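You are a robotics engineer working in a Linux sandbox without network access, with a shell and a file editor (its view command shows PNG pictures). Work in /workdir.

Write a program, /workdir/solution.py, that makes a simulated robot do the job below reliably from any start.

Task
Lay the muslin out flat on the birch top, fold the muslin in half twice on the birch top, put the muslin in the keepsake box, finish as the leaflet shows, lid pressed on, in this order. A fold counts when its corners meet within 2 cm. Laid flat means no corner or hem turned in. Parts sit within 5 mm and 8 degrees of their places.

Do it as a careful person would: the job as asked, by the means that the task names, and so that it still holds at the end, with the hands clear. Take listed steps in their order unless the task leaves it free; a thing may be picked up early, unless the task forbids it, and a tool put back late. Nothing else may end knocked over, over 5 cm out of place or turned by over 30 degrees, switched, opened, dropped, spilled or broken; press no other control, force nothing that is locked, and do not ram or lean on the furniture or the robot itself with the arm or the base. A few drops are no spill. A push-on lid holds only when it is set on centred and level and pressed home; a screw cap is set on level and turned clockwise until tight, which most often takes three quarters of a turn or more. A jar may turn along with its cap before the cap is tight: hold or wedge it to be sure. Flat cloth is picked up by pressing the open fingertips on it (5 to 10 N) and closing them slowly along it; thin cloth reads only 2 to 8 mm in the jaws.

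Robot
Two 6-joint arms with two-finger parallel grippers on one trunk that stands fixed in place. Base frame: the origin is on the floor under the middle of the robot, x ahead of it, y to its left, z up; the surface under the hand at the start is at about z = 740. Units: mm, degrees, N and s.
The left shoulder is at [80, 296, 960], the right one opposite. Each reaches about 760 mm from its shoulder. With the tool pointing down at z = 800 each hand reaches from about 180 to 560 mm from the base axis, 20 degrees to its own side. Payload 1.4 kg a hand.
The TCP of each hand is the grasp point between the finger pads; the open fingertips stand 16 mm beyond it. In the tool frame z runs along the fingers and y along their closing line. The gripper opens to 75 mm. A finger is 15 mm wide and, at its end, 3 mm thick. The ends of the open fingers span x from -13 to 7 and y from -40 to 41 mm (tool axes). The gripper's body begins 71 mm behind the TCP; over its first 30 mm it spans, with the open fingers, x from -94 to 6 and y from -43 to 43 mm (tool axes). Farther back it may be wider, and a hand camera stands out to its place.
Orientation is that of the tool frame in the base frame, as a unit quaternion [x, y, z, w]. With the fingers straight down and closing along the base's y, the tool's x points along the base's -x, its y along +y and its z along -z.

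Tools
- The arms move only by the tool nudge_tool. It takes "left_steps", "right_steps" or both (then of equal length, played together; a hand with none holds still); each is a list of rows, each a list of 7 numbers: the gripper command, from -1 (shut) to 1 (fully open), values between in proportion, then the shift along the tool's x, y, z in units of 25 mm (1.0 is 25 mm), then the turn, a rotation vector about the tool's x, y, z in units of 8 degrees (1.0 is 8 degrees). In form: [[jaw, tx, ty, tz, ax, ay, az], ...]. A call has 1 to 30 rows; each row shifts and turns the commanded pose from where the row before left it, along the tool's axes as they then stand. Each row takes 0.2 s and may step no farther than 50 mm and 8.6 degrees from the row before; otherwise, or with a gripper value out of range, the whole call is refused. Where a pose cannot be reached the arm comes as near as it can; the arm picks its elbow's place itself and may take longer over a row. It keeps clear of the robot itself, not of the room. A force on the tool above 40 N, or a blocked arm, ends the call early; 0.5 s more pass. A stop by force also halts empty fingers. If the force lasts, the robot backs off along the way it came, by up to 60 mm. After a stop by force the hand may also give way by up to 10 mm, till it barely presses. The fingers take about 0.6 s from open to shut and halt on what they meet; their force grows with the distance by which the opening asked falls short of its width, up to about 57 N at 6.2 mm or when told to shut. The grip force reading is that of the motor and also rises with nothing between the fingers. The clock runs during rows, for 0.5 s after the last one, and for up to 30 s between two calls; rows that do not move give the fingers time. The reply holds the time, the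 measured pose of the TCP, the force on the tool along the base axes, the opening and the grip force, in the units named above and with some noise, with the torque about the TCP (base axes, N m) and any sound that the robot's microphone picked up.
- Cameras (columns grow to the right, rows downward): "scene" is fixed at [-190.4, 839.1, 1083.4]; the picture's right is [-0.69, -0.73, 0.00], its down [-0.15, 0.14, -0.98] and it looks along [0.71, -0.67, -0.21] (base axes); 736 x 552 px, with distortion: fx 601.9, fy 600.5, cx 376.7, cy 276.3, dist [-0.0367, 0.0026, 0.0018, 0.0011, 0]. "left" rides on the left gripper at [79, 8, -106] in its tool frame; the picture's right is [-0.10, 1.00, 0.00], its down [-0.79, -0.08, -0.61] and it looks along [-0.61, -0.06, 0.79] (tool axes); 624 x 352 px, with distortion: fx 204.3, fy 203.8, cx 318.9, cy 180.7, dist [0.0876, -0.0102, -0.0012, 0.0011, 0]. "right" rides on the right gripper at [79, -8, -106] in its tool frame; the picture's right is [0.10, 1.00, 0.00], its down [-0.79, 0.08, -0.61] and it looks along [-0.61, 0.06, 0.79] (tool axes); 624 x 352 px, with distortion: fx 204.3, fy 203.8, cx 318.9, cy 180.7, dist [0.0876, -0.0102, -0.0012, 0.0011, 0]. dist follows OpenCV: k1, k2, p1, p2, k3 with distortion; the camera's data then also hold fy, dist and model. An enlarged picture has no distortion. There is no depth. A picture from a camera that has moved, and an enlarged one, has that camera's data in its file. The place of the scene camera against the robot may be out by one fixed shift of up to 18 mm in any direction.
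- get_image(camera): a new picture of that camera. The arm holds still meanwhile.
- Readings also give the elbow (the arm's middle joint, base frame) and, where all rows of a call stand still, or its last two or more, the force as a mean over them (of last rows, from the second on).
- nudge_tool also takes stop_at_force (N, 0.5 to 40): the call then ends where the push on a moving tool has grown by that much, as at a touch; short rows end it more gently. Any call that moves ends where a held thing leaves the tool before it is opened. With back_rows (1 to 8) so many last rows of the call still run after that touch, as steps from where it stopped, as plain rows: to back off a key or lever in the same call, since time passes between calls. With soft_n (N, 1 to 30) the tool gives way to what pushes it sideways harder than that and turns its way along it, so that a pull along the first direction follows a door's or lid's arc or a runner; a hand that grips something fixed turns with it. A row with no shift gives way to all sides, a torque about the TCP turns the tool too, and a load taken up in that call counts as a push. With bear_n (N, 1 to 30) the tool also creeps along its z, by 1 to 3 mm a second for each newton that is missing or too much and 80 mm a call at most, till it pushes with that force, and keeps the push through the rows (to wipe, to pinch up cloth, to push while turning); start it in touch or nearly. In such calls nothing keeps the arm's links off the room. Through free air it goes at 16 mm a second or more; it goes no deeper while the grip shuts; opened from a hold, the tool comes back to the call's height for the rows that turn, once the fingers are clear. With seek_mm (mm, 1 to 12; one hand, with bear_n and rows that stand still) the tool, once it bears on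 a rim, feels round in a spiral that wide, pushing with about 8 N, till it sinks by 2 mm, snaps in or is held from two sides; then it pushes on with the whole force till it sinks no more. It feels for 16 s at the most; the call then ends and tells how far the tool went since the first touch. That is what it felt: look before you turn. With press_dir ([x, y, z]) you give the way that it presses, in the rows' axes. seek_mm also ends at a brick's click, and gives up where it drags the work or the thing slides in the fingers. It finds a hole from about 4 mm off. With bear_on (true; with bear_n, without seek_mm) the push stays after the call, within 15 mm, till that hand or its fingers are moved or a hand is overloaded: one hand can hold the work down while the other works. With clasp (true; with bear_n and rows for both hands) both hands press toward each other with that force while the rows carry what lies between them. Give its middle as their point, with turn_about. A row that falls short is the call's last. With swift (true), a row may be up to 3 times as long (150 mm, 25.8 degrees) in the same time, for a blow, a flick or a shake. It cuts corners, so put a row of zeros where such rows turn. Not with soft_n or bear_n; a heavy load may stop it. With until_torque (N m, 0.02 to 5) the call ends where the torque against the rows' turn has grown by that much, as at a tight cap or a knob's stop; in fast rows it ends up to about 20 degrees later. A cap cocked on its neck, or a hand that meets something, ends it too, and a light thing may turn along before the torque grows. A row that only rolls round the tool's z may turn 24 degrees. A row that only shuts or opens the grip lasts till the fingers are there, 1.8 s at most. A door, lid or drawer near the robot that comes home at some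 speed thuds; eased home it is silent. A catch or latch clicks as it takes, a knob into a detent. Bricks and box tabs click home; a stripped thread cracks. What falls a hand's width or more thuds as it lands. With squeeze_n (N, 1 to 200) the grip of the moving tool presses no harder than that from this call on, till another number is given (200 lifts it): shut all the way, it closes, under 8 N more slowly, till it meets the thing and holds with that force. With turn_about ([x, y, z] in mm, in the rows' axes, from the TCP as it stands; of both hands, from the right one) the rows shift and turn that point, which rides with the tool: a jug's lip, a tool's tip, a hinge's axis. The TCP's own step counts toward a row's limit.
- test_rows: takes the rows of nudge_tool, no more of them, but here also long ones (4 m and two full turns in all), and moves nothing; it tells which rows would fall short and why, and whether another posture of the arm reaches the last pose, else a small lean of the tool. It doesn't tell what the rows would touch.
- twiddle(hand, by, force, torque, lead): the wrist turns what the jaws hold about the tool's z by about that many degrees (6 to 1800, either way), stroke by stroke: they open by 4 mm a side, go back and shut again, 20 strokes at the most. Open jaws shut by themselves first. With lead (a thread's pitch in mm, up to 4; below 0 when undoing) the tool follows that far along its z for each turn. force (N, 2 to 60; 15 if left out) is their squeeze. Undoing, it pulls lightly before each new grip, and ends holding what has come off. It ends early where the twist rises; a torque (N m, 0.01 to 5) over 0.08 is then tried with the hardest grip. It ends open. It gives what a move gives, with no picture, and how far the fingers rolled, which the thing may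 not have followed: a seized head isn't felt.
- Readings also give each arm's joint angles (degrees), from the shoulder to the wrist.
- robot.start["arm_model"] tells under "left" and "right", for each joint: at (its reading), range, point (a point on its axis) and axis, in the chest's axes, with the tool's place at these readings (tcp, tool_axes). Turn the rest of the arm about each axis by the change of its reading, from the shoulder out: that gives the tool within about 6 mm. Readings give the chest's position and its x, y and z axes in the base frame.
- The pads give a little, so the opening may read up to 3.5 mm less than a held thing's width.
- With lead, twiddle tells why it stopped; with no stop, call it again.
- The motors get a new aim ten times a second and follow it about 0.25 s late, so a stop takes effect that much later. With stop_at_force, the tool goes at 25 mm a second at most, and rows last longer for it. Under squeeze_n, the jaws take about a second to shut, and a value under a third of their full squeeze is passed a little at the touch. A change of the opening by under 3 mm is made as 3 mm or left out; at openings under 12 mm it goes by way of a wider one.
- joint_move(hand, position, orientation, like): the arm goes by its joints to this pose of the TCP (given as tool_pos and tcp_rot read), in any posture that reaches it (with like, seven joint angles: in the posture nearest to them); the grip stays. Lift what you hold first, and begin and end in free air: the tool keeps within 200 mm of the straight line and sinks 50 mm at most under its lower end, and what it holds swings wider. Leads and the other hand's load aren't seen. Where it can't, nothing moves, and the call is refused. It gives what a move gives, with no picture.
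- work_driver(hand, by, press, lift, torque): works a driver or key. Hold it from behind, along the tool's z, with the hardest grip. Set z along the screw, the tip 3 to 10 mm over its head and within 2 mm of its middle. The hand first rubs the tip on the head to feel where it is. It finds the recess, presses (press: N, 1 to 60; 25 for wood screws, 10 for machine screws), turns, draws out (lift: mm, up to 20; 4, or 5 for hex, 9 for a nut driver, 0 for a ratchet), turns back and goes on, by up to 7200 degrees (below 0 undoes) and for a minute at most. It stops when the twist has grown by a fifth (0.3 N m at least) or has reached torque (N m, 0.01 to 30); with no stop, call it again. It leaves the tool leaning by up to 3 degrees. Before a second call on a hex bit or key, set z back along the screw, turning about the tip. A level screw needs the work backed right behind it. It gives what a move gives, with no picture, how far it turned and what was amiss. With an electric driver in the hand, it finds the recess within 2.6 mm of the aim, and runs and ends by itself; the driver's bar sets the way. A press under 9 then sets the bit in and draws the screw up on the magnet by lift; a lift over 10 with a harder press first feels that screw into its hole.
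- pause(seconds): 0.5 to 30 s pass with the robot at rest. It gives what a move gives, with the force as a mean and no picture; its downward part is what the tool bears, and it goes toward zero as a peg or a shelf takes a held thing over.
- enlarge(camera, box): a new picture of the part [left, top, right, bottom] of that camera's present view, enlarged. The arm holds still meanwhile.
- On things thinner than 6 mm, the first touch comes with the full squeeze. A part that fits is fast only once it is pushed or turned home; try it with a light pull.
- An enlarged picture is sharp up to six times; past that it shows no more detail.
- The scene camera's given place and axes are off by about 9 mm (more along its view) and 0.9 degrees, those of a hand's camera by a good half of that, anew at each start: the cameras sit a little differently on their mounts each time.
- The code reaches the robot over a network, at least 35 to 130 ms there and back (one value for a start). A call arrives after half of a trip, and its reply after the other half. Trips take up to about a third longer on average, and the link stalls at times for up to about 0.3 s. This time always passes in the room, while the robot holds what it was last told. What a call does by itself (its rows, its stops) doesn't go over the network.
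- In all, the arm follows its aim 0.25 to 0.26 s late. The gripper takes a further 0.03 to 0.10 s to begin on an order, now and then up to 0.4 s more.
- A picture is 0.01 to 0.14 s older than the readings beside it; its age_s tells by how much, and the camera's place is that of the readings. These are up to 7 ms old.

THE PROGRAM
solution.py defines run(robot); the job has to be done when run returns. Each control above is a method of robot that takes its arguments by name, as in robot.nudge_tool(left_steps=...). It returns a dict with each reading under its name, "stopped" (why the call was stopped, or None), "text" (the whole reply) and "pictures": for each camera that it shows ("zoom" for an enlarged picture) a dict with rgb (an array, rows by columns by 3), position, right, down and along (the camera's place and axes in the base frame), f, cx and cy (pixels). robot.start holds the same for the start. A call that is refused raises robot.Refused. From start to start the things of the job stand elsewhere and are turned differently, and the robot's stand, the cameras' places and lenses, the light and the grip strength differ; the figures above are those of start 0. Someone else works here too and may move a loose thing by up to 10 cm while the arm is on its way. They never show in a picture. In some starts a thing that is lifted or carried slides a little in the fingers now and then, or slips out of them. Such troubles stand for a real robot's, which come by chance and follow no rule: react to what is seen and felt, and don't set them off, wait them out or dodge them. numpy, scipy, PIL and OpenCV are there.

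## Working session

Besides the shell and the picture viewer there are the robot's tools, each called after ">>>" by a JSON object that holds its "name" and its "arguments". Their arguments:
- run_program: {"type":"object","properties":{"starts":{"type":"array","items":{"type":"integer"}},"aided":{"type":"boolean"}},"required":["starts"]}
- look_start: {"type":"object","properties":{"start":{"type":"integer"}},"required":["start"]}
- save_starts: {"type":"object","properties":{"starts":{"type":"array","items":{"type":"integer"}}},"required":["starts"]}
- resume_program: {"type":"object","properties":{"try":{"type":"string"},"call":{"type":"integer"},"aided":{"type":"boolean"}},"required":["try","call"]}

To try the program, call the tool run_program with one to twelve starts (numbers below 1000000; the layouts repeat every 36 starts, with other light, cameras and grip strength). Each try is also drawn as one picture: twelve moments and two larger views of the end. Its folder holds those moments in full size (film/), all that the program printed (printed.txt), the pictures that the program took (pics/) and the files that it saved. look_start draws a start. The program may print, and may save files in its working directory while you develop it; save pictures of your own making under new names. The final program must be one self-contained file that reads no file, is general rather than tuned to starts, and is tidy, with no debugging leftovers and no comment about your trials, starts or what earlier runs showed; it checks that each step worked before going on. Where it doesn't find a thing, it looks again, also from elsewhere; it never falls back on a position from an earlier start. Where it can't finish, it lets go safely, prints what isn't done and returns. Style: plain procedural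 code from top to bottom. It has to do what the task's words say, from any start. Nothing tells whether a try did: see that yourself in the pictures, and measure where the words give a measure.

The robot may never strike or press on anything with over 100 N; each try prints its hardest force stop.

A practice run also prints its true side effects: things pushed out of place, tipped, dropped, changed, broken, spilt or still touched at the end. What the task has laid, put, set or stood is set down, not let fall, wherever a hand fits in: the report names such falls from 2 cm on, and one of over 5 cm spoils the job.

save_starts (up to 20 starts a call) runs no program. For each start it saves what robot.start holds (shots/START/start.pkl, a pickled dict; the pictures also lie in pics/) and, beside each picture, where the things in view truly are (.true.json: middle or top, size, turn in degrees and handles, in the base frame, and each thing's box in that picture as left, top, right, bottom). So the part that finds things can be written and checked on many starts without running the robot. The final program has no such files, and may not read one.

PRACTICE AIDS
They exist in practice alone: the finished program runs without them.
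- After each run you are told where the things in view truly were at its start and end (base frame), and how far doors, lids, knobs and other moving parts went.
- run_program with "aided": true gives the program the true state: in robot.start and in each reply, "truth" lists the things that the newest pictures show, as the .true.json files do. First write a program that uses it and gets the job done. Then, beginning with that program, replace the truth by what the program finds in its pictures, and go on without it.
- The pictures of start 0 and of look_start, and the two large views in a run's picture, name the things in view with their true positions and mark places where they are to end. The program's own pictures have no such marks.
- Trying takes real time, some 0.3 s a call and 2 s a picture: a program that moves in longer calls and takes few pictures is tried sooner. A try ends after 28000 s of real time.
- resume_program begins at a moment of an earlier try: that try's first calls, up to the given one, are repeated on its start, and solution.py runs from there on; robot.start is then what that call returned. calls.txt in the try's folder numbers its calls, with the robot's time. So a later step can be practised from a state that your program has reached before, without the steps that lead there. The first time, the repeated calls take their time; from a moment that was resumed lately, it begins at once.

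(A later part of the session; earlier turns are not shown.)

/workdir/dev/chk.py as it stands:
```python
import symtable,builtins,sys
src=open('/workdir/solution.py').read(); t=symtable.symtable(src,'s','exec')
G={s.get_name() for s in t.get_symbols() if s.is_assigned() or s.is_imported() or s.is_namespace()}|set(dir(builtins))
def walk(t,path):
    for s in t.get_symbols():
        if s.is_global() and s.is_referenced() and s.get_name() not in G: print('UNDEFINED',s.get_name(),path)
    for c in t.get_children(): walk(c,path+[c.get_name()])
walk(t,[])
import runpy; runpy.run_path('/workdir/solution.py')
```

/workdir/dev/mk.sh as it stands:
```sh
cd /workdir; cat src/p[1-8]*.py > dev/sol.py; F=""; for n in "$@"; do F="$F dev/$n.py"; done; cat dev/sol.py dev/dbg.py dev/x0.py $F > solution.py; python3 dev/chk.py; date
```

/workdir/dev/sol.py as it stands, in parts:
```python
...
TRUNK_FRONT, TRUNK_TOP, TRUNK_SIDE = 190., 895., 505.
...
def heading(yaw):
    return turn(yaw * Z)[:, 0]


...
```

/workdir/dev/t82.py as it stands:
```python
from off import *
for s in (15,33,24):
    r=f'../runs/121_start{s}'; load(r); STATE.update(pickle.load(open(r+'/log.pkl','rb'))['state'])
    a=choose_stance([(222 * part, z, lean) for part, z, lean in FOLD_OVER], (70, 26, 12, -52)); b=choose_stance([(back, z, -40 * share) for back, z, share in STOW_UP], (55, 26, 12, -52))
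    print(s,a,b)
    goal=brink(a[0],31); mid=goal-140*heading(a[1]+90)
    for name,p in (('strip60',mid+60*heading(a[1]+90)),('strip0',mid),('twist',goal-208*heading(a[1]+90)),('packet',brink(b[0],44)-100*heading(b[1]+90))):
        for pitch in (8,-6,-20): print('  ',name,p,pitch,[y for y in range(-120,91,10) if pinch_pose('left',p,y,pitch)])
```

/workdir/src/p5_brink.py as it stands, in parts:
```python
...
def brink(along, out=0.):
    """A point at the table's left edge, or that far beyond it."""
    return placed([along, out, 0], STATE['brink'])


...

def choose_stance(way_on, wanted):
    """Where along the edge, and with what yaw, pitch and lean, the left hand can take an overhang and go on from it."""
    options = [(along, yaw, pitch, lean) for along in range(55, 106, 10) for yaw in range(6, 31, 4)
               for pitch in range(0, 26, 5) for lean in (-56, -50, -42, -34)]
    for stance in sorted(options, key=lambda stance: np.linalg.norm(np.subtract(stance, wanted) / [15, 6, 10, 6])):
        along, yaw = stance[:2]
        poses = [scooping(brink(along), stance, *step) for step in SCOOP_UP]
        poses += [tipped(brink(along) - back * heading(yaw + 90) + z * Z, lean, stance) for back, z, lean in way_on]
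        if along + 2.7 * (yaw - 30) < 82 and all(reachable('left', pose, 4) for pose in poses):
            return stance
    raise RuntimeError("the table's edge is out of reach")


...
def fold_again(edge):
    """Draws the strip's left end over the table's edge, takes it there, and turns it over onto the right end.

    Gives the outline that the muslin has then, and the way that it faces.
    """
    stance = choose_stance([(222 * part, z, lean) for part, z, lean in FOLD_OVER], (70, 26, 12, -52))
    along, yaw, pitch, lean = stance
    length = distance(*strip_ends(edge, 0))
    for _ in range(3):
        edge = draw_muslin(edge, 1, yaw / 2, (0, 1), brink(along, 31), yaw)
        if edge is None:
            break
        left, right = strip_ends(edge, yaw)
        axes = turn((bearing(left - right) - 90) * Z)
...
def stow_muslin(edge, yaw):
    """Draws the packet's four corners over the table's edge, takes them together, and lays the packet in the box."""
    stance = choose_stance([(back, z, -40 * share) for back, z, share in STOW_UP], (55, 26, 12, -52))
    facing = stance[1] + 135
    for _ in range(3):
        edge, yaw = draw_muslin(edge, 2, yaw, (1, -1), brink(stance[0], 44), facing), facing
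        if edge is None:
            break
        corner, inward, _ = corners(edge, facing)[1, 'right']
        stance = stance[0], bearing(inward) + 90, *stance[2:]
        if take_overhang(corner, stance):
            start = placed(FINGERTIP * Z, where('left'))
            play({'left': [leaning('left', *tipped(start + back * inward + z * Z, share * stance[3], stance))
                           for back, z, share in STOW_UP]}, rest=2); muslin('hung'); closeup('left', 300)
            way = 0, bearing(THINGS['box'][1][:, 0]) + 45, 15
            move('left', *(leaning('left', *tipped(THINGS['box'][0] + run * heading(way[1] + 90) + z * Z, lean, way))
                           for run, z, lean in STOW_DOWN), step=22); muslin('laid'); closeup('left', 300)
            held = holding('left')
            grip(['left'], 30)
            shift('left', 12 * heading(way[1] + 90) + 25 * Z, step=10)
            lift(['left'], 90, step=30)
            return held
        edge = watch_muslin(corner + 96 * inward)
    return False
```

```bash
cd /workdir; python3 - <<'E'
s=open('/workdir/src/p5_brink.py').read()
s=s.replace('''def choose_stance(way_on, wanted):
    """Where along the edge, and with what yaw, pitch and lean, the left hand can take an overhang and go on from it."""
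''','''def choose_stance(depth, way_on, wanted):
    """Where along the edge, and with what yaw, pitch and lean, the left hand can take an overhang and go on from it.

    The muslin's middle, which lies depth from the edge, must be clear of the trunk, and its side clear of the box.
    """
''')
s=s.replace("""        if along + 2.7 * (yaw - 30) < 82 and all(""","""        room = along + 2.7 * (yaw - 30) < 82 and (brink(along) - depth * heading(yaw + 90))[0] > TRUNK_FRONT + 40
        if room and all(""")
s=s.replace("choose_stance([(222","choose_stance(110, [(222").replace("choose_stance([(back","choose_stance(56, [(back")
open('/workdir/src/p5_brink.py','w').write(s)
E
bash dev/mk.sh x1 x3 c5 c6 c7 e66; cd dev; sed -i 's/choose_stance(\[(222/choose_stance(110,[(222/; s/choose_stance(\[(back/choose_stance(56,[(back/; s/(15,33,24)/(33,)/' t82.py; python3 t82.py | grep -v twist
```

```text
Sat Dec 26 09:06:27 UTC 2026
33 (65, 26, 10, -50) (95, 22, 10, -50)
   strip60 [203.  473.8 739.9] 8 []
   strip60 [203.  473.8 739.9] -6 []
   strip60 [203.  473.8 739.9] -20 []
   strip0 [229.3 419.9 739.9] 8 []
   strip0 [229.3 419.9 739.9] -6 []
   strip0 [229.3 419.9 739.9] -20 [-70, -60, -50, -40, -30, 50, 60, 70]
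   packet [224.7 479.4 739.9] 8 [-20]
   packet [224.7 479.4 739.9] -6 [-40]
   packet [224.7 479.4 739.9] -20 [-60, -50, 50, 60, 70, 80]
```

>>> {"name": "run_program", "arguments": {"starts": [0,1,2,3,5,6,8,10,15,21,33,35], "aided": true}}

```text
start 0: the program ran to its end; ended at 594 s after 484 calls; force stops 0; side effects: none; picture: runs/124_start0/film.png
truly, at the start (base frame, mm): muslin middle [444.0, 51.0, 758.0], its own corners [[354.0, 88.0, 747.0], [394.0, 5.0, 741.0], [508.0, -1.0, 742.0], [453.0, 124.0, 741.0]], 21% lying open; birch top top [536.0, -5.0, 740.0], turned -90.0 degrees; keepsake box inside top [375.0, 315.0, 744.0], turned -90.0 degrees; little tray middle [563.0, -230.0, 756.0], turned -98.0 degrees; tooth tin middle [582.0, -390.0, 757.0], turned 61.0 degrees; toy brick middle [463.0, -378.0, 758.0], turned -91.0 degrees; keepsake lid middle [376.0, -148.0, 769.0], turned -102.0 degrees; room light switch middle [300.0, -483.0, 1150.0], slid to -0.0 (shut 0.0, open 4.0); keepsake box middle [375.0, 315.0, 775.0], turned -90.0 degrees; lid board middle [434.0, -245.0, 743.0], turned -98.0 degrees
truly, at the end (base frame, mm): muslin middle [526.0, 586.0, 748.0], its own corners [[467.0, 650.0, 752.0], [470.0, 657.0, 757.0], [471.0, 657.0, 755.0], [453.0, 630.0, 750.0]], 27% lying open; birch top top [536.0, -5.0, 740.0], turned -90.0 degrees; keepsake box inside top [539.0, 557.0, 744.0], turned -90.0 degrees; little tray middle [563.0, -230.0, 756.0], turned -98.0 degrees; tooth tin middle [582.0, -390.0, 757.0], turned 61.0 degrees; toy brick middle [463.0, -378.0, 758.0], turned -91.0 degrees; keepsake lid middle [313.0, -240.0, 769.0], turned -90.0 degrees; keepsake box middle [539.0, 557.0, 775.0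], turned -90.0 degrees; room light switch middle [300.0, -483.0, 1150.0], slid to -0.0 (shut 0.0, open 4.0); lid board middle [434.0, -245.0, 743.0], turned -98.0 degrees; leaflet middle [749.0, 470.0, 873.0], turned -90.0 degrees
truly, parts that move: room light switch slides from 0 (shut) to 4 (open) mm: -0 at the start, -0 to -0 on the way, -0 at the end; pink kit box left front ear turns from 90 (shut) to 0 (open) degrees: -0 at the start, -0 to -0 on the way, -0 at the end; pink kit box left back ear turns from 90 (shut) to 0 (open) degrees: 0 at the start, 0 to 0 on the way, 0 at the end; pink kit box left lid wing turns from 90 (shut) to 0 (open) degrees: 0 at the start, 0 to 0 on the way, 0 at the end; pink kit box lid flap turns from 90 (shut) to 0 (open) degrees: 0 at the start, 0 to 0 on the way, 0 at the end; pink kit box left side turns from 90 (shut) to 0 (open) degrees: -0 at the start, -0 to -0 on the way, -0 at the end; pink kit box front wall turns from 90 (shut) to 0 (open) degrees: -0 at the start, -0 to -0 on the way, -0 at the end; pink kit box lid turns from 90 (shut) to 0 (open) degrees: -0 at the start, -0 to -0 on the way, -0 at the end

start 1: the program ran to its end; ended at 708 s after 532 calls; force stops 0; side effects: none; picture: runs/124_start1/film.png
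truly, at the start (base frame, mm): muslin middle [498.0, 35.0, 757.0], its own corners [[409.0, 68.0, 747.0], [444.0, -17.0, 741.0], [557.0, -56.0, 743.0], [523.0, 100.0, 742.0]], 26% lying open; birch top top [536.0, -5.0, 740.0], turned -90.0 degrees; keepsake box inside top [375.0, 315.0, 744.0], turned -90.0 degrees; little tray middle [573.0, -213.0, 756.0], turned -110.0 degrees; tooth tin middle [591.0, -372.0, 758.0], turned -119.0 degrees; toy brick middle [407.0, -381.0, 758.0], turned 104.0 degrees; keepsake lid middle [345.0, -224.0, 769.0], turned -7.0 degrees; keepsake box middle [375.0, 315.0, 775.0], turned -90.0 degrees; lid board middle [435.0, -260.0, 743.0], turned -91.0 degrees
truly, at the end (base frame, mm): muslin middle [518.0, 570.0, 749.0], its own corners [[448.0, 599.0, 764.0], [475.0, 639.0, 745.0], [448.0, 637.0, 747.0], [456.0, 627.0, 749.0]], 26% lying open; birch top top [536.0, -5.0, 740.0], turned -90.0 degrees; keepsake box inside top [534.0, 558.0, 744.0], turned -89.0 degrees; little tray middle [573.0, -212.0, 756.0], turned -110.0 degrees; tooth tin middle [591.0, -372.0, 758.0], turned -119.0 degrees; toy brick middle [407.0, -381.0, 758.0], turned 104.0 degrees; keepsake lid middle [313.0, -236.0, 769.0], turned 0.0 degrees; keepsake box middle [534.0, 558.0, 775.0], turned -89.0 degrees; lid board middle [435.0, -260.0, 743.0], turned -91.0 degrees; leaflet middle [749.0, 470.0, 873.0], turned -90.0 degrees
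truly, parts that move: pink kit box left back ear turns from 90 (shut) to 0 (open) degrees: 0 at the start, 0 to 0 on the way, 0 at the end; pink kit box left lid wing turns from 90 (shut) to 0 (open) degrees: 0 at the start, 0 to 0 on the way, 0 at the end; pink kit box lid flap turns from 90 (shut) to 0 (open) degrees: 0 at the start, 0 to 0 on the way, 0 at the end; pink kit box left side turns from 90 (shut) to 0 (open) degrees: -0 at the start, -0 to -0 on the way, -0 at the end; pink kit box left front ear turns from 90 (shut) to 0 (open) degrees: -0 at the start, -0 to -0 on the way, -0 at the end; pink kit box front wall turns from 90 (shut) to 0 (open) degrees: -0 at the start, -0 to -0 on the way, -0 at the end; pink kit box wall top turns from 90 (shut) to 0 (open) degrees: -0 at the start, -0 to -0 on the way, -0 at the end; pink kit box back wall turns from 90 (shut) to 0 (open) degrees: -0 at the start, -0 to -0 on the way, -0 at the end

start 2: the program ran to its end; ended at 508 s after 413 calls; force stops 0; side effects: none; picture: runs/124_start2/film.png
truly, at the start (base frame, mm): muslin middle [455.0, 46.0, 760.0], its own corners [[371.0, 82.0, 749.0], [409.0, -1.0, 741.0], [529.0, 8.0, 742.0], [467.0, 124.0, 741.0]], 22% lying open; birch top top [536.0, -5.0, 740.0], turned -90.0 degrees; keepsake box inside top [375.0, 315.0, 744.0], turned -90.0 degrees; little tray middle [561.0, -171.0, 756.0], turned -114.0 degrees; tooth tin middle [568.0, -422.0, 756.0], turned 80.0 degrees; toy brick middle [460.0, -394.0, 758.0], turned -90.0 degrees; keepsake lid middle [348.0, -226.0, 769.0], turned 95.0 degrees; keepsake box middle [375.0, 315.0, 775.0], turned -90.0 degrees; lid board middle [440.0, -275.0, 743.0], turned -90.0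 degrees
truly, at the end (base frame, mm): muslin middle [524.0, 584.0, 747.0], its own corners [[443.0, 622.0, 750.0], [462.0, 654.0, 745.0], [462.0, 652.0, 746.0], [455.0, 640.0, 745.0]], 27% lying open; birch top top [536.0, -5.0, 740.0], turned -90.0 degrees; keepsake box inside top [537.0, 556.0, 744.0], turned -90.0 degrees; little tray middle [561.0, -171.0, 756.0], turned -114.0 degrees; tooth tin middle [568.0, -422.0, 756.0], turned 80.0 degrees; toy brick middle [460.0, -394.0, 758.0], turned -90.0 degrees; keepsake lid middle [311.0, -241.0, 768.0], turned 90.0 degrees; keepsake box middle [537.0, 556.0, 775.0], turned -90.0 degrees; lid board middle [440.0, -275.0, 743.0], turned -90.0 degrees; leaflet middle [749.0, 470.0, 873.0], turned -90.0 degrees

start 3: the program ran to its end; ended at 659 s after 502 calls; force stops 0; side effects: none; picture: runs/124_start3/film.png
truly, at the start (base frame, mm): muslin middle [482.0, 32.0, 761.0], its own corners [[398.0, 53.0, 746.0], [441.0, -11.0, 741.0], [567.0, 3.0, 741.0], [490.0, 116.0, 741.0]], 23% lying open; birch top top [536.0, -5.0, 740.0], turned -90.0 degrees; keepsake box inside top [375.0, 315.0, 744.0], turned -90.0 degrees; little tray middle [563.0, -213.0, 756.0], turned -88.0 degrees; tooth tin middle [542.0, -375.0, 758.0], turned -169.0 degrees; toy brick middle [612.0, -378.0, 755.0], turned 0.0 degrees; keepsake lid middle [381.0, -191.0, 769.0], turned -14.0 degrees; room light switch middle [300.0, -483.0, 1150.0], slid to -0.0 (shut 0.0, open 4.0); keepsake box middle [375.0, 315.0, 775.0], turned -90.0 degrees; lid board middle [438.0, -248.0, 743.0], turned -88.0 degrees
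truly, at the end (base frame, mm): muslin middle [520.0, 592.0, 750.0], its own corners [[450.0, 650.0, 756.0], [478.0, 658.0, 755.0], [493.0, 658.0, 762.0], [439.0, 613.0, 748.0]], 26% lying open; birch top top [536.0, -5.0, 740.0], turned -90.0 degrees; keepsake box inside top [537.0, 558.0, 744.0], turned -89.0 degrees; little tray middle [563.0, -213.0, 756.0], turned -88.0 degrees; tooth tin middle [542.0, -375.0, 758.0], turned -169.0 degrees; toy brick middle [612.0, -378.0, 755.0], turned 0.0 degrees; keepsake lid middle [311.0, -242.0, 769.0], turned 0.0 degrees; keepsake box middle [537.0, 558.0, 775.0], turned -89.0 degrees; room light switch middle [300.0, -483.0, 1150.0], slid to -0.0 (shut 0.0, open 4.0); lid board middle [438.0, -248.0, 743.0], turned -88.0 degrees; leaflet middle [749.0, 470.0, 873.0], turned -90.0 degrees
truly, parts that move: room light switch slides from 0 (shut) to 4 (open) mm: -0 at the start, -0 to -0 on the way, -0 at the end; pink kit box left lid wing turns from 90 (shut) to 0 (open) degrees: 0 at the start, 0 to 0 on the way, 0 at the end; pink kit box lid flap turns from 90 (shut) to 0 (open) degrees: 0 at the start, 0 to 0 on the way, 0 at the end; pink kit box lid turns from 90 (shut) to 0 (open) degrees: -0 at the start, -0 to -0 on the way, -0 at the end

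start 5: the program ran to its end; ended at 666 s after 462 calls; force stops 0; side effects: none; picture: runs/124_start5/film.png
truly, at the start (base frame, mm): muslin middle [499.0, -53.0, 762.0], its own corners [[408.0, -51.0, 745.0], [457.0, -103.0, 741.0], [556.0, -121.0, 747.0], [508.0, 37.0, 741.0]], 21% lying open; birch top top [536.0, -105.0, 740.0], turned -90.0 degrees; keepsake box inside top [375.0, 215.0, 744.0], turned -90.0 degrees; little tray middle [582.0, -334.0, 756.0], turned -92.0 degrees; tooth tin middle [530.0, -485.0, 758.0], turned 79.0 degrees; toy brick middle [609.0, -488.0, 758.0], turned 168.0 degrees; keepsake lid middle [389.0, -266.0, 769.0], turned 14.0 degrees; keepsake box middle [375.0, 215.0, 775.0], turned -90.0 degrees; lid board middle [455.0, -361.0, 743.0], turned -92.0 degrees
truly, at the end (base frame, mm): muslin middle [397.0, -17.0, 744.0], its own corners [[481.0, -159.0, 741.0], [517.0, 93.0, 741.0], [356.0, 107.0, 746.0], [335.0, -110.0, 750.0]], 72% lying open; birch top top [536.0, -105.0, 740.0], turned -90.0 degrees; keepsake box inside top [538.0, 459.0, 744.0], turned -90.0 degrees; little tray middle [582.0, -334.0, 756.0], turned -92.0 degrees; tooth tin middle [530.0, -485.0, 758.0], turned 79.0 degrees; toy brick middle [609.0, -488.0, 758.0], turned 167.0 degrees; keepsake lid middle [314.0, -341.0, 769.0], turned 0.0 degrees; lid board middle [455.0, -361.0, 743.0], turned -92.0 degrees; keepsake box middle [538.0, 459.0, 775.0], turned -90.0 degrees

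start 6: the program ran to its end; ended at 542 s after 432 calls; force stops 0; side effects: none; picture: runs/124_start6/film.png
truly, at the start (base frame, mm): muslin middle [468.0, 30.0, 758.0], its own corners [[371.0, 55.0, 746.0], [412.0, -16.0, 740.0], [520.0, -63.0, 741.0], [474.0, 125.0, 741.0]], 27% lying open; birch top top [536.0, -5.0, 740.0], turned -90.0 degrees; keepsake box inside top [375.0, 315.0, 744.0], turned -90.0 degrees; little tray middle [572.0, -196.0, 756.0], turned -84.0 degrees; tooth tin middle [584.0, -338.0, 758.0], turned -84.0 degrees; toy brick middle [520.0, -377.0, 757.0], turned -95.0 degrees; keepsake lid middle [400.0, -223.0, 769.0], turned -84.0 degrees; keepsake box middle [375.0, 315.0, 775.0], turned -90.0 degrees; lid board middle [451.0, -242.0, 743.0], turned -84.0 degrees
truly, at the end (base frame, mm): muslin middle [529.0, 591.0, 749.0], its own corners [[449.0, 628.0, 747.0], [486.0, 657.0, 748.0], [472.0, 657.0, 765.0], [470.0, 656.0, 761.0]], 26% lying open; birch top top [536.0, -5.0, 740.0], turned -90.0 degrees; keepsake box inside top [540.0, 557.0, 744.0], turned -90.0 degrees; little tray middle [572.0, -196.0, 756.0], turned -84.0 degrees; tooth tin middle [584.0, -338.0, 758.0], turned -84.0 degrees; toy brick middle [520.0, -377.0, 756.0], turned -95.0 degrees; keepsake lid middle [313.0, -241.0, 769.0], turned -90.0 degrees; keepsake box middle [540.0, 557.0, 775.0], turned -90.0 degrees; room light switch middle [300.0, -483.0, 1150.0], slid to -0.0 (shut 0.0, open 4.0); lid board middle [451.0, -242.0, 743.0], turned -84.0 degrees; leaflet middle [749.0, 470.0, 873.0], turned -90.0 degrees
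truly, parts that move: room light switch slides from 0 (shut) to 4 (open) mm: -0 at the start, -0 to -0 on the way, -0 at the end

start 8: the program ran to its end; ended at 623 s after 512 calls; force stops 0; side effects: none; picture: runs/124_start8/film.png
truly, at the start (base frame, mm): muslin middle [442.0, 42.0, 759.0], its own corners [[354.0, 62.0, 745.0], [389.0, 0.0, 741.0], [499.0, -11.0, 741.0], [450.0, 140.0, 741.0]], 22% lying open; birch top top [536.0, -5.0, 740.0], turned -90.0 degrees; keepsake box inside top [375.0, 315.0, 744.0], turned -90.0 degrees; little tray middle [590.0, -187.0, 756.0], turned 88.0 degrees; tooth tin middle [554.0, -401.0, 758.0], turned -119.0 degrees; toy brick middle [599.0, -337.0, 758.0], turned -117.0 degrees; keepsake lid middle [413.0, -205.0, 769.0], turned 0.0 degrees; keepsake box middle [375.0, 315.0, 775.0], turned -90.0 degrees; lid board middle [461.0, -268.0, 743.0], turned -91.0 degrees
truly, at the end (base frame, mm): muslin middle [514.0, 582.0, 748.0], its own corners [[450.0, 636.0, 761.0], [451.0, 652.0, 752.0], [452.0, 655.0, 752.0], [437.0, 604.0, 758.0]], 27% lying open; birch top top [536.0, -5.0, 740.0], turned -90.0 degrees; keepsake box inside top [537.0, 556.0, 744.0], turned -89.0 degrees; little tray middle [590.0, -187.0, 756.0], turned 88.0 degrees; tooth tin middle [554.0, -401.0, 758.0], turned -119.0 degrees; toy brick middle [599.0, -337.0, 758.0], turned -117.0 degrees; keepsake lid middle [312.0, -241.0, 769.0], turned 0.0 degrees; keepsake box middle [537.0, 556.0, 775.0], turned -89.0 degrees; room light switch middle [300.0, -483.0, 1150.0], slid to -0.0 (shut 0.0, open 4.0); lid board middle [461.0, -268.0, 743.0], turned -91.0 degrees; leaflet middle [749.0, 470.0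, 873.0], turned -90.0 degrees
truly, parts that move: room light switch slides from 0 (shut) to 4 (open) mm: -0 at the start, -0 to -0 on the way, -0 at the end

start 10: the program ran to its end; ended at 672 s after 474 calls; force stops 0; side effects: none; picture: runs/124_start10/film.png
truly, at the start (base frame, mm): muslin middle [463.0, 54.0, 761.0], its own corners [[390.0, 97.0, 749.0], [410.0, 12.0, 741.0], [514.0, 1.0, 786.0], [470.0, 131.0, 741.0]], 20% lying open; birch top top [536.0, -5.0, 740.0], turned -90.0 degrees; keepsake box inside top [375.0, 315.0, 744.0], turned -90.0 degrees; little tray middle [591.0, -220.0, 756.0], turned -86.0 degrees; tooth tin middle [588.0, -398.0, 756.0], turned -64.0 degrees; toy brick middle [497.0, -404.0, 756.0], turned 149.0 degrees; keepsake lid middle [418.0, -239.0, 769.0], turned -86.0 degrees; keepsake box middle [375.0, 315.0, 775.0], turned -90.0 degrees; lid board middle [468.0, -260.0, 743.0], turned -86.0 degrees; room light switch middle [300.0, -483.0, 1150.0], slid to -0.0 (shut 0.0, open 4.0)
truly, at the end (base frame, mm): muslin middle [354.0, 134.0, 747.0], its own corners [[346.0, 221.0, 743.0], [282.0, 9.0, 751.0], [270.0, 215.0, 741.0], [491.0, 179.0, 752.0]], 39% lying open; birch top top [536.0, -5.0, 740.0], turned -90.0 degrees; little tray middle [591.0, -220.0, 756.0], turned -86.0 degrees; tooth tin middle [588.0, -398.0, 756.0], turned -64.0 degrees; toy brick middle [497.0, -404.0, 756.0], turned 149.0 degrees; keepsake lid middle [311.0, -242.0, 769.0], turned -90.0 degrees; lid board middle [468.0, -260.0, 743.0], turned -86.0 degrees; keepsake box middle [537.0, 557.0, 775.0], turned -90.0 degrees
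truly, parts that move: room light switch slides from 0 (shut) to 4 (open) mm: -0 at the start, -0 to -0 on the way, -0 at the end; pink kit box left front ear turns from 90 (shut) to 0 (open) degrees: -0 at the start, -0 to -0 on the way, -0 at the end; pink kit box left back ear turns from 90 (shut) to 0 (open) degrees: 0 at the start, 0 to 0 on the way, 0 at the end; pink kit box left lid wing turns from 90 (shut) to 0 (open) degrees: 0 at the start, 0 to 0 on the way, 0 at the end; pink kit box lid flap turns from 90 (shut) to 0 (open) degrees: 0 at the start, 0 to 0 on the way, 0 at the end; pink kit box left side turns from 90 (shut) to 0 (open) degrees: -0 at the start, -0 to -0 on the way, -0 at the end; pink kit box lid turns from 90 (shut) to 0 (open) degrees: -0 at the start, -0 to -0 on the way, -0 at the end

start 15: the program ran to its end; ended at 1030 s after 774 calls; force stops 31, the hardest at 44 N; side effects: none; picture: runs/124_start15/film.png
truly, at the start (base frame, mm): muslin middle [418.0, 49.0, 760.0], its own corners [[330.0, 61.0, 746.0], [362.0, 12.0, 741.0], [499.0, -8.0, 741.0], [436.0, 132.0, 741.0]], 24% lying open; birch top top [486.0, -5.0, 740.0], turned -90.0 degrees; keepsake box inside top [325.0, 315.0, 744.0], turned -90.0 degrees; little tray middle [532.0, -231.0, 756.0], turned 86.0 degrees; tooth tin middle [491.0, -408.0, 758.0], turned -28.0 degrees; toy brick middle [400.0, -401.0, 758.0], turned -76.0 degrees; keepsake lid middle [344.0, -251.0, 769.0], turned -87.0 degrees; room light switch middle [250.0, -483.0, 1150.0], slid to -0.0 (shut 0.0, open 4.0); keepsake box middle [325.0, 315.0, 775.0], turned -90.0 degrees; lid board middle [393.0, -274.0, 743.0], turned -87.0 degrees; pink baby t-shirt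 middle [691.0, 88.0, 770.0], its own corners (two of the hem, then the upper outer ends) [[631.0, 52.0, 742.0], [672.0, 73.0, 741.0], [767.0, 38.0, 744.0], [648.0, 179.0, 741.0]], the middle of its top edge [766.0, 132.0, 749.0], 24% lying open; leaflet middle [696.0, -280.0, 873.0], turned -91.0 degrees
truly, at the end (base frame, mm): muslin middle [423.0, 554.0, 770.0], its own corners [[353.0, 468.0, 784.0], [367.0, 445.0, 790.0], [402.0, 632.0, 745.0], [422.0, 625.0, 745.0]], 28% lying open; birch top top [486.0, -5.0, 740.0], turned -90.0 degrees; keepsake box inside top [484.0, 560.0, 744.0], turned -89.0 degrees; little tray middle [532.0, -231.0, 756.0], turned 86.0 degrees; tooth tin middle [491.0, -408.0, 758.0], turned -28.0 degrees; toy brick middle [400.0, -401.0, 758.0], turned -76.0 degrees; keepsake lid middle [267.0, -242.0, 768.0], turned -90.0 degrees; keepsake box middle [484.0, 560.0, 775.0], turned -89.0 degrees; room light switch middle [250.0, -483.0, 1150.0], slid to -0.0 (shut 0.0, open 4.0); lid board middle [393.0, -274.0, 743.0], turned -87.0 degrees; leaflet middle [699.0, 470.0, 873.0], turned -90.0 degrees; leaflet middle [696.0, -280.0, 873.0], turned -91.0 degrees
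truly, parts that move: room light switch slides from 0 (shut) to 4 (open) mm: -0 at the start, -0 to -0 on the way, -0 at the end; pink kit box lid flap turns from 90 (shut) to 0 (open) degrees: 0 at the start, 0 to 0 on the way, 0 at the end; pink kit box lid turns from 90 (shut) to 0 (open) degrees: -0 at the start, -0 to -0 on the way, -0 at the end

start 21: the program ran to its end; ended at 534 s after 410 calls; force stops 0; side effects: none; picture: runs/124_start21/film.png
truly, at the start (base frame, mm): muslin middle [438.0, 39.0, 758.0], its own corners [[351.0, 66.0, 744.0], [399.0, 20.0, 741.0], [499.0, -2.0, 743.0], [472.0, 142.0, 741.0]], 24% lying open; birch top top [536.0, -5.0, 740.0], turned -90.0 degrees; keepsake box inside top [375.0, 315.0, 744.0], turned -90.0 degrees; little tray middle [582.0, -219.0, 756.0], turned -85.0 degrees; tooth tin middle [404.0, -397.0, 758.0], turned -92.0 degrees; toy brick middle [530.0, -366.0, 758.0], turned 89.0 degrees; keepsake lid middle [401.0, -205.0, 769.0], turned -87.0 degrees; room light switch middle [300.0, -483.0, 1150.0], slid to -0.0 (shut 0.0, open 4.0); keepsake box middle [375.0, 315.0, 775.0], turned -90.0 degrees; lid board middle [459.0, -261.0, 743.0], turned -85.0 degrees
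truly, at the end (base frame, mm): muslin middle [511.0, 586.0, 748.0], its own corners [[444.0, 640.0, 749.0], [445.0, 653.0, 747.0], [447.0, 657.0, 745.0], [433.0, 607.0, 758.0]], 27% lying open; birch top top [536.0, -5.0, 740.0], turned -90.0 degrees; keepsake box inside top [535.0, 559.0, 744.0], turned -89.0 degrees; little tray middle [582.0, -219.0, 756.0], turned -85.0 degrees; tooth tin middle [404.0, -397.0, 758.0], turned -92.0 degrees; toy brick middle [530.0, -366.0, 758.0], turned 89.0 degrees; keepsake lid middle [310.0, -241.0, 769.0], turned -90.0 degrees; keepsake box middle [535.0, 559.0, 775.0], turned -89.0 degrees; room light switch middle [300.0, -483.0, 1150.0], slid to -0.0 (shut 0.0, open 4.0); lid board middle [459.0, -261.0, 743.0], turned -85.0 degrees; leaflet middle [749.0, 470.0, 873.0], turned -90.0 degrees
truly, parts that move: room light switch slides from 0 (shut) to 4 (open) mm: -0 at the start, -0 to -0 on the way, -0 at the end

start 33: the program ran to its end; ended at 514 s after 380 calls; force stops 0; side effects: none; picture: runs/124_start33/film.png
truly, at the start (base frame, mm): muslin middle [388.0, 41.0, 758.0], its own corners [[286.0, 65.0, 744.0], [332.0, -32.0, 741.0], [446.0, -41.0, 742.0], [432.0, 124.0, 741.0]], 27% lying open; birch top top [436.0, -5.0, 740.0], turned -90.0 degrees; keepsake box inside top [275.0, 315.0, 744.0], turned -90.0 degrees; little tray middle [465.0, -157.0, 756.0], turned -91.0 degrees; tooth tin middle [466.0, -319.0, 758.0], turned -78.0 degrees; toy brick middle [326.0, -409.0, 756.0], turned -111.0 degrees; keepsake lid middle [266.0, -228.0, 769.0], turned -173.0 degrees; keepsake box middle [275.0, 315.0, 775.0], turned -90.0 degrees; lid board middle [338.0,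 -264.0, 743.0], turned -90.0 degrees; pink baby t-shirt middle [641.0, 88.0, 770.0], its own corners (two of the hem, then the upper outer ends) [[581.0, 52.0, 742.0], [622.0, 73.0, 741.0], [717.0, 38.0, 744.0], [598.0, 179.0, 741.0]], the middle of its top edge [716.0, 132.0, 749.0], 24% lying open; leaflet middle [641.0, -280.0, 873.0], turned -90.0 degrees; leaflet middle [649.0, 470.0, 873.0], turned -90.0 degrees
truly, at the end (base frame, mm): muslin middle [231.0, 410.0, 742.0], its own corners [[248.0, 555.0, 741.0], [249.0, 553.0, 742.0], [332.0, 297.0, 751.0], [329.0, 298.0, 748.0]], 50% lying open; birch top top [436.0, -5.0, 740.0], turned -90.0 degrees; keepsake box inside top [435.0, 559.0, 744.0], turned -89.0 degrees; little tray middle [465.0, -158.0, 756.0], turned -91.0 degrees; tooth tin middle [466.0, -319.0, 758.0], turned -78.0 degrees; toy brick middle [326.0, -409.0, 756.0], turned -111.0 degrees; keepsake lid middle [264.0, -243.0, 769.0], turned -180.0 degrees; lid board middle [338.0, -264.0, 743.0], turned -90.0 degrees; keepsake box middle [435.0, 559.0, 775.0], turned -89.0 degrees; leaflet middle [641.0, -280.0, 873.0], turned -90.0 degrees
truly, parts that move: room light switch slides from 0 (shut) to 4 (open) mm: -0 at the start, -0 to -0 on the way, -0 at the end; pink kit box left back ear turns from 90 (shut) to 0 (open) degrees: 0 at the start, 0 to 0 on the way, 0 at the end; pink kit box left lid wing turns from 90 (shut) to 0 (open) degrees: 0 at the start, 0 to 0 on the way, 0 at the end; pink kit box lid flap turns from 90 (shut) to 0 (open) degrees: 0 at the start, 0 to 0 on the way, 0 at the end; pink kit box left front ear turns from 90 (shut) to 0 (open) degrees: -0 at the start, -0 to -0 on the way, -0 at the end; pink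 kit box left side turns from 90 (shut) to 0 (open) degrees: -0 at the start, -0 to -0 on the way, -0 at the end; pink kit box front wall turns from 90 (shut) to 0 (open) degrees: -0 at the start, -0 to -0 on the way, -0 at the end; pink kit box back wall turns from 90 (shut) to 0 (open) degrees: -0 at the start, -0 to -0 on the way, -0 at the end

start 35: the program ran to its end; ended at 566 s after 461 calls; force stops 0; side effects: none; picture: runs/124_start35/film.png
truly, at the start (base frame, mm): muslin middle [454.0, 30.0, 763.0], its own corners [[376.0, 71.0, 746.0], [406.0, -23.0, 741.0], [516.0, -47.0, 756.0], [452.0, 115.0, 752.0]], 20% lying open; birch top top [536.0, -5.0, 740.0], turned -90.0 degrees; keepsake box inside top [375.0, 315.0, 744.0], turned -90.0 degrees; little tray middle [566.0, -232.0, 756.0], turned -89.0 degrees; tooth tin middle [583.0, -402.0, 758.0], turned -150.0 degrees; toy brick middle [373.0, -413.0, 756.0], turned 175.0 degrees; keepsake lid middle [392.0, -242.0, 769.0], turned -89.0 degrees; room light switch middle [300.0, -483.0, 1150.0], slid to -0.0 (shut 0.0, open 4.0); keepsake box middle [375.0, 315.0, 775.0], turned -90.0 degrees; lid board middle [441.0, -266.0, 743.0], turned -89.0 degrees
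truly, at the end (base frame, mm): muslin middle [525.0, 583.0, 747.0], its own corners [[456.0, 643.0, 749.0], [458.0, 627.0, 761.0], [457.0, 646.0, 745.0], [457.0, 646.0, 748.0]], 26% lying open; birch top top [536.0, -5.0, 740.0], turned -90.0 degrees; keepsake box inside top [536.0, 557.0, 744.0], turned -90.0 degrees; little tray middle [566.0, -232.0, 756.0], turned -89.0 degrees; tooth tin middle [583.0, -403.0, 758.0], turned -150.0 degrees; toy brick middle [373.0, -413.0, 756.0], turned 175.0 degrees; keepsake lid middle [310.0, -242.0, 769.0], turned -90.0 degrees; keepsake box middle [536.0, 557.0, 775.0], turned -90.0 degrees; room light switch middle [300.0, -483.0, 1150.0], slid to -0.0 (shut 0.0, open 4.0); lid board middle [441.0, -266.0, 743.0], turned -89.0 degrees; leaflet middle [749.0, 470.0, 873.0], turned -90.0 degrees
truly, parts that move: room light switch slides from 0 (shut) to 4 (open) mm: -0 at the start, -0 to -0 on the way, -0 at the end; pink kit box lid flap turns from 90 (shut) to 0 (open) degrees: 0 at the start, 0 to 0 on the way, 0 at the end
```

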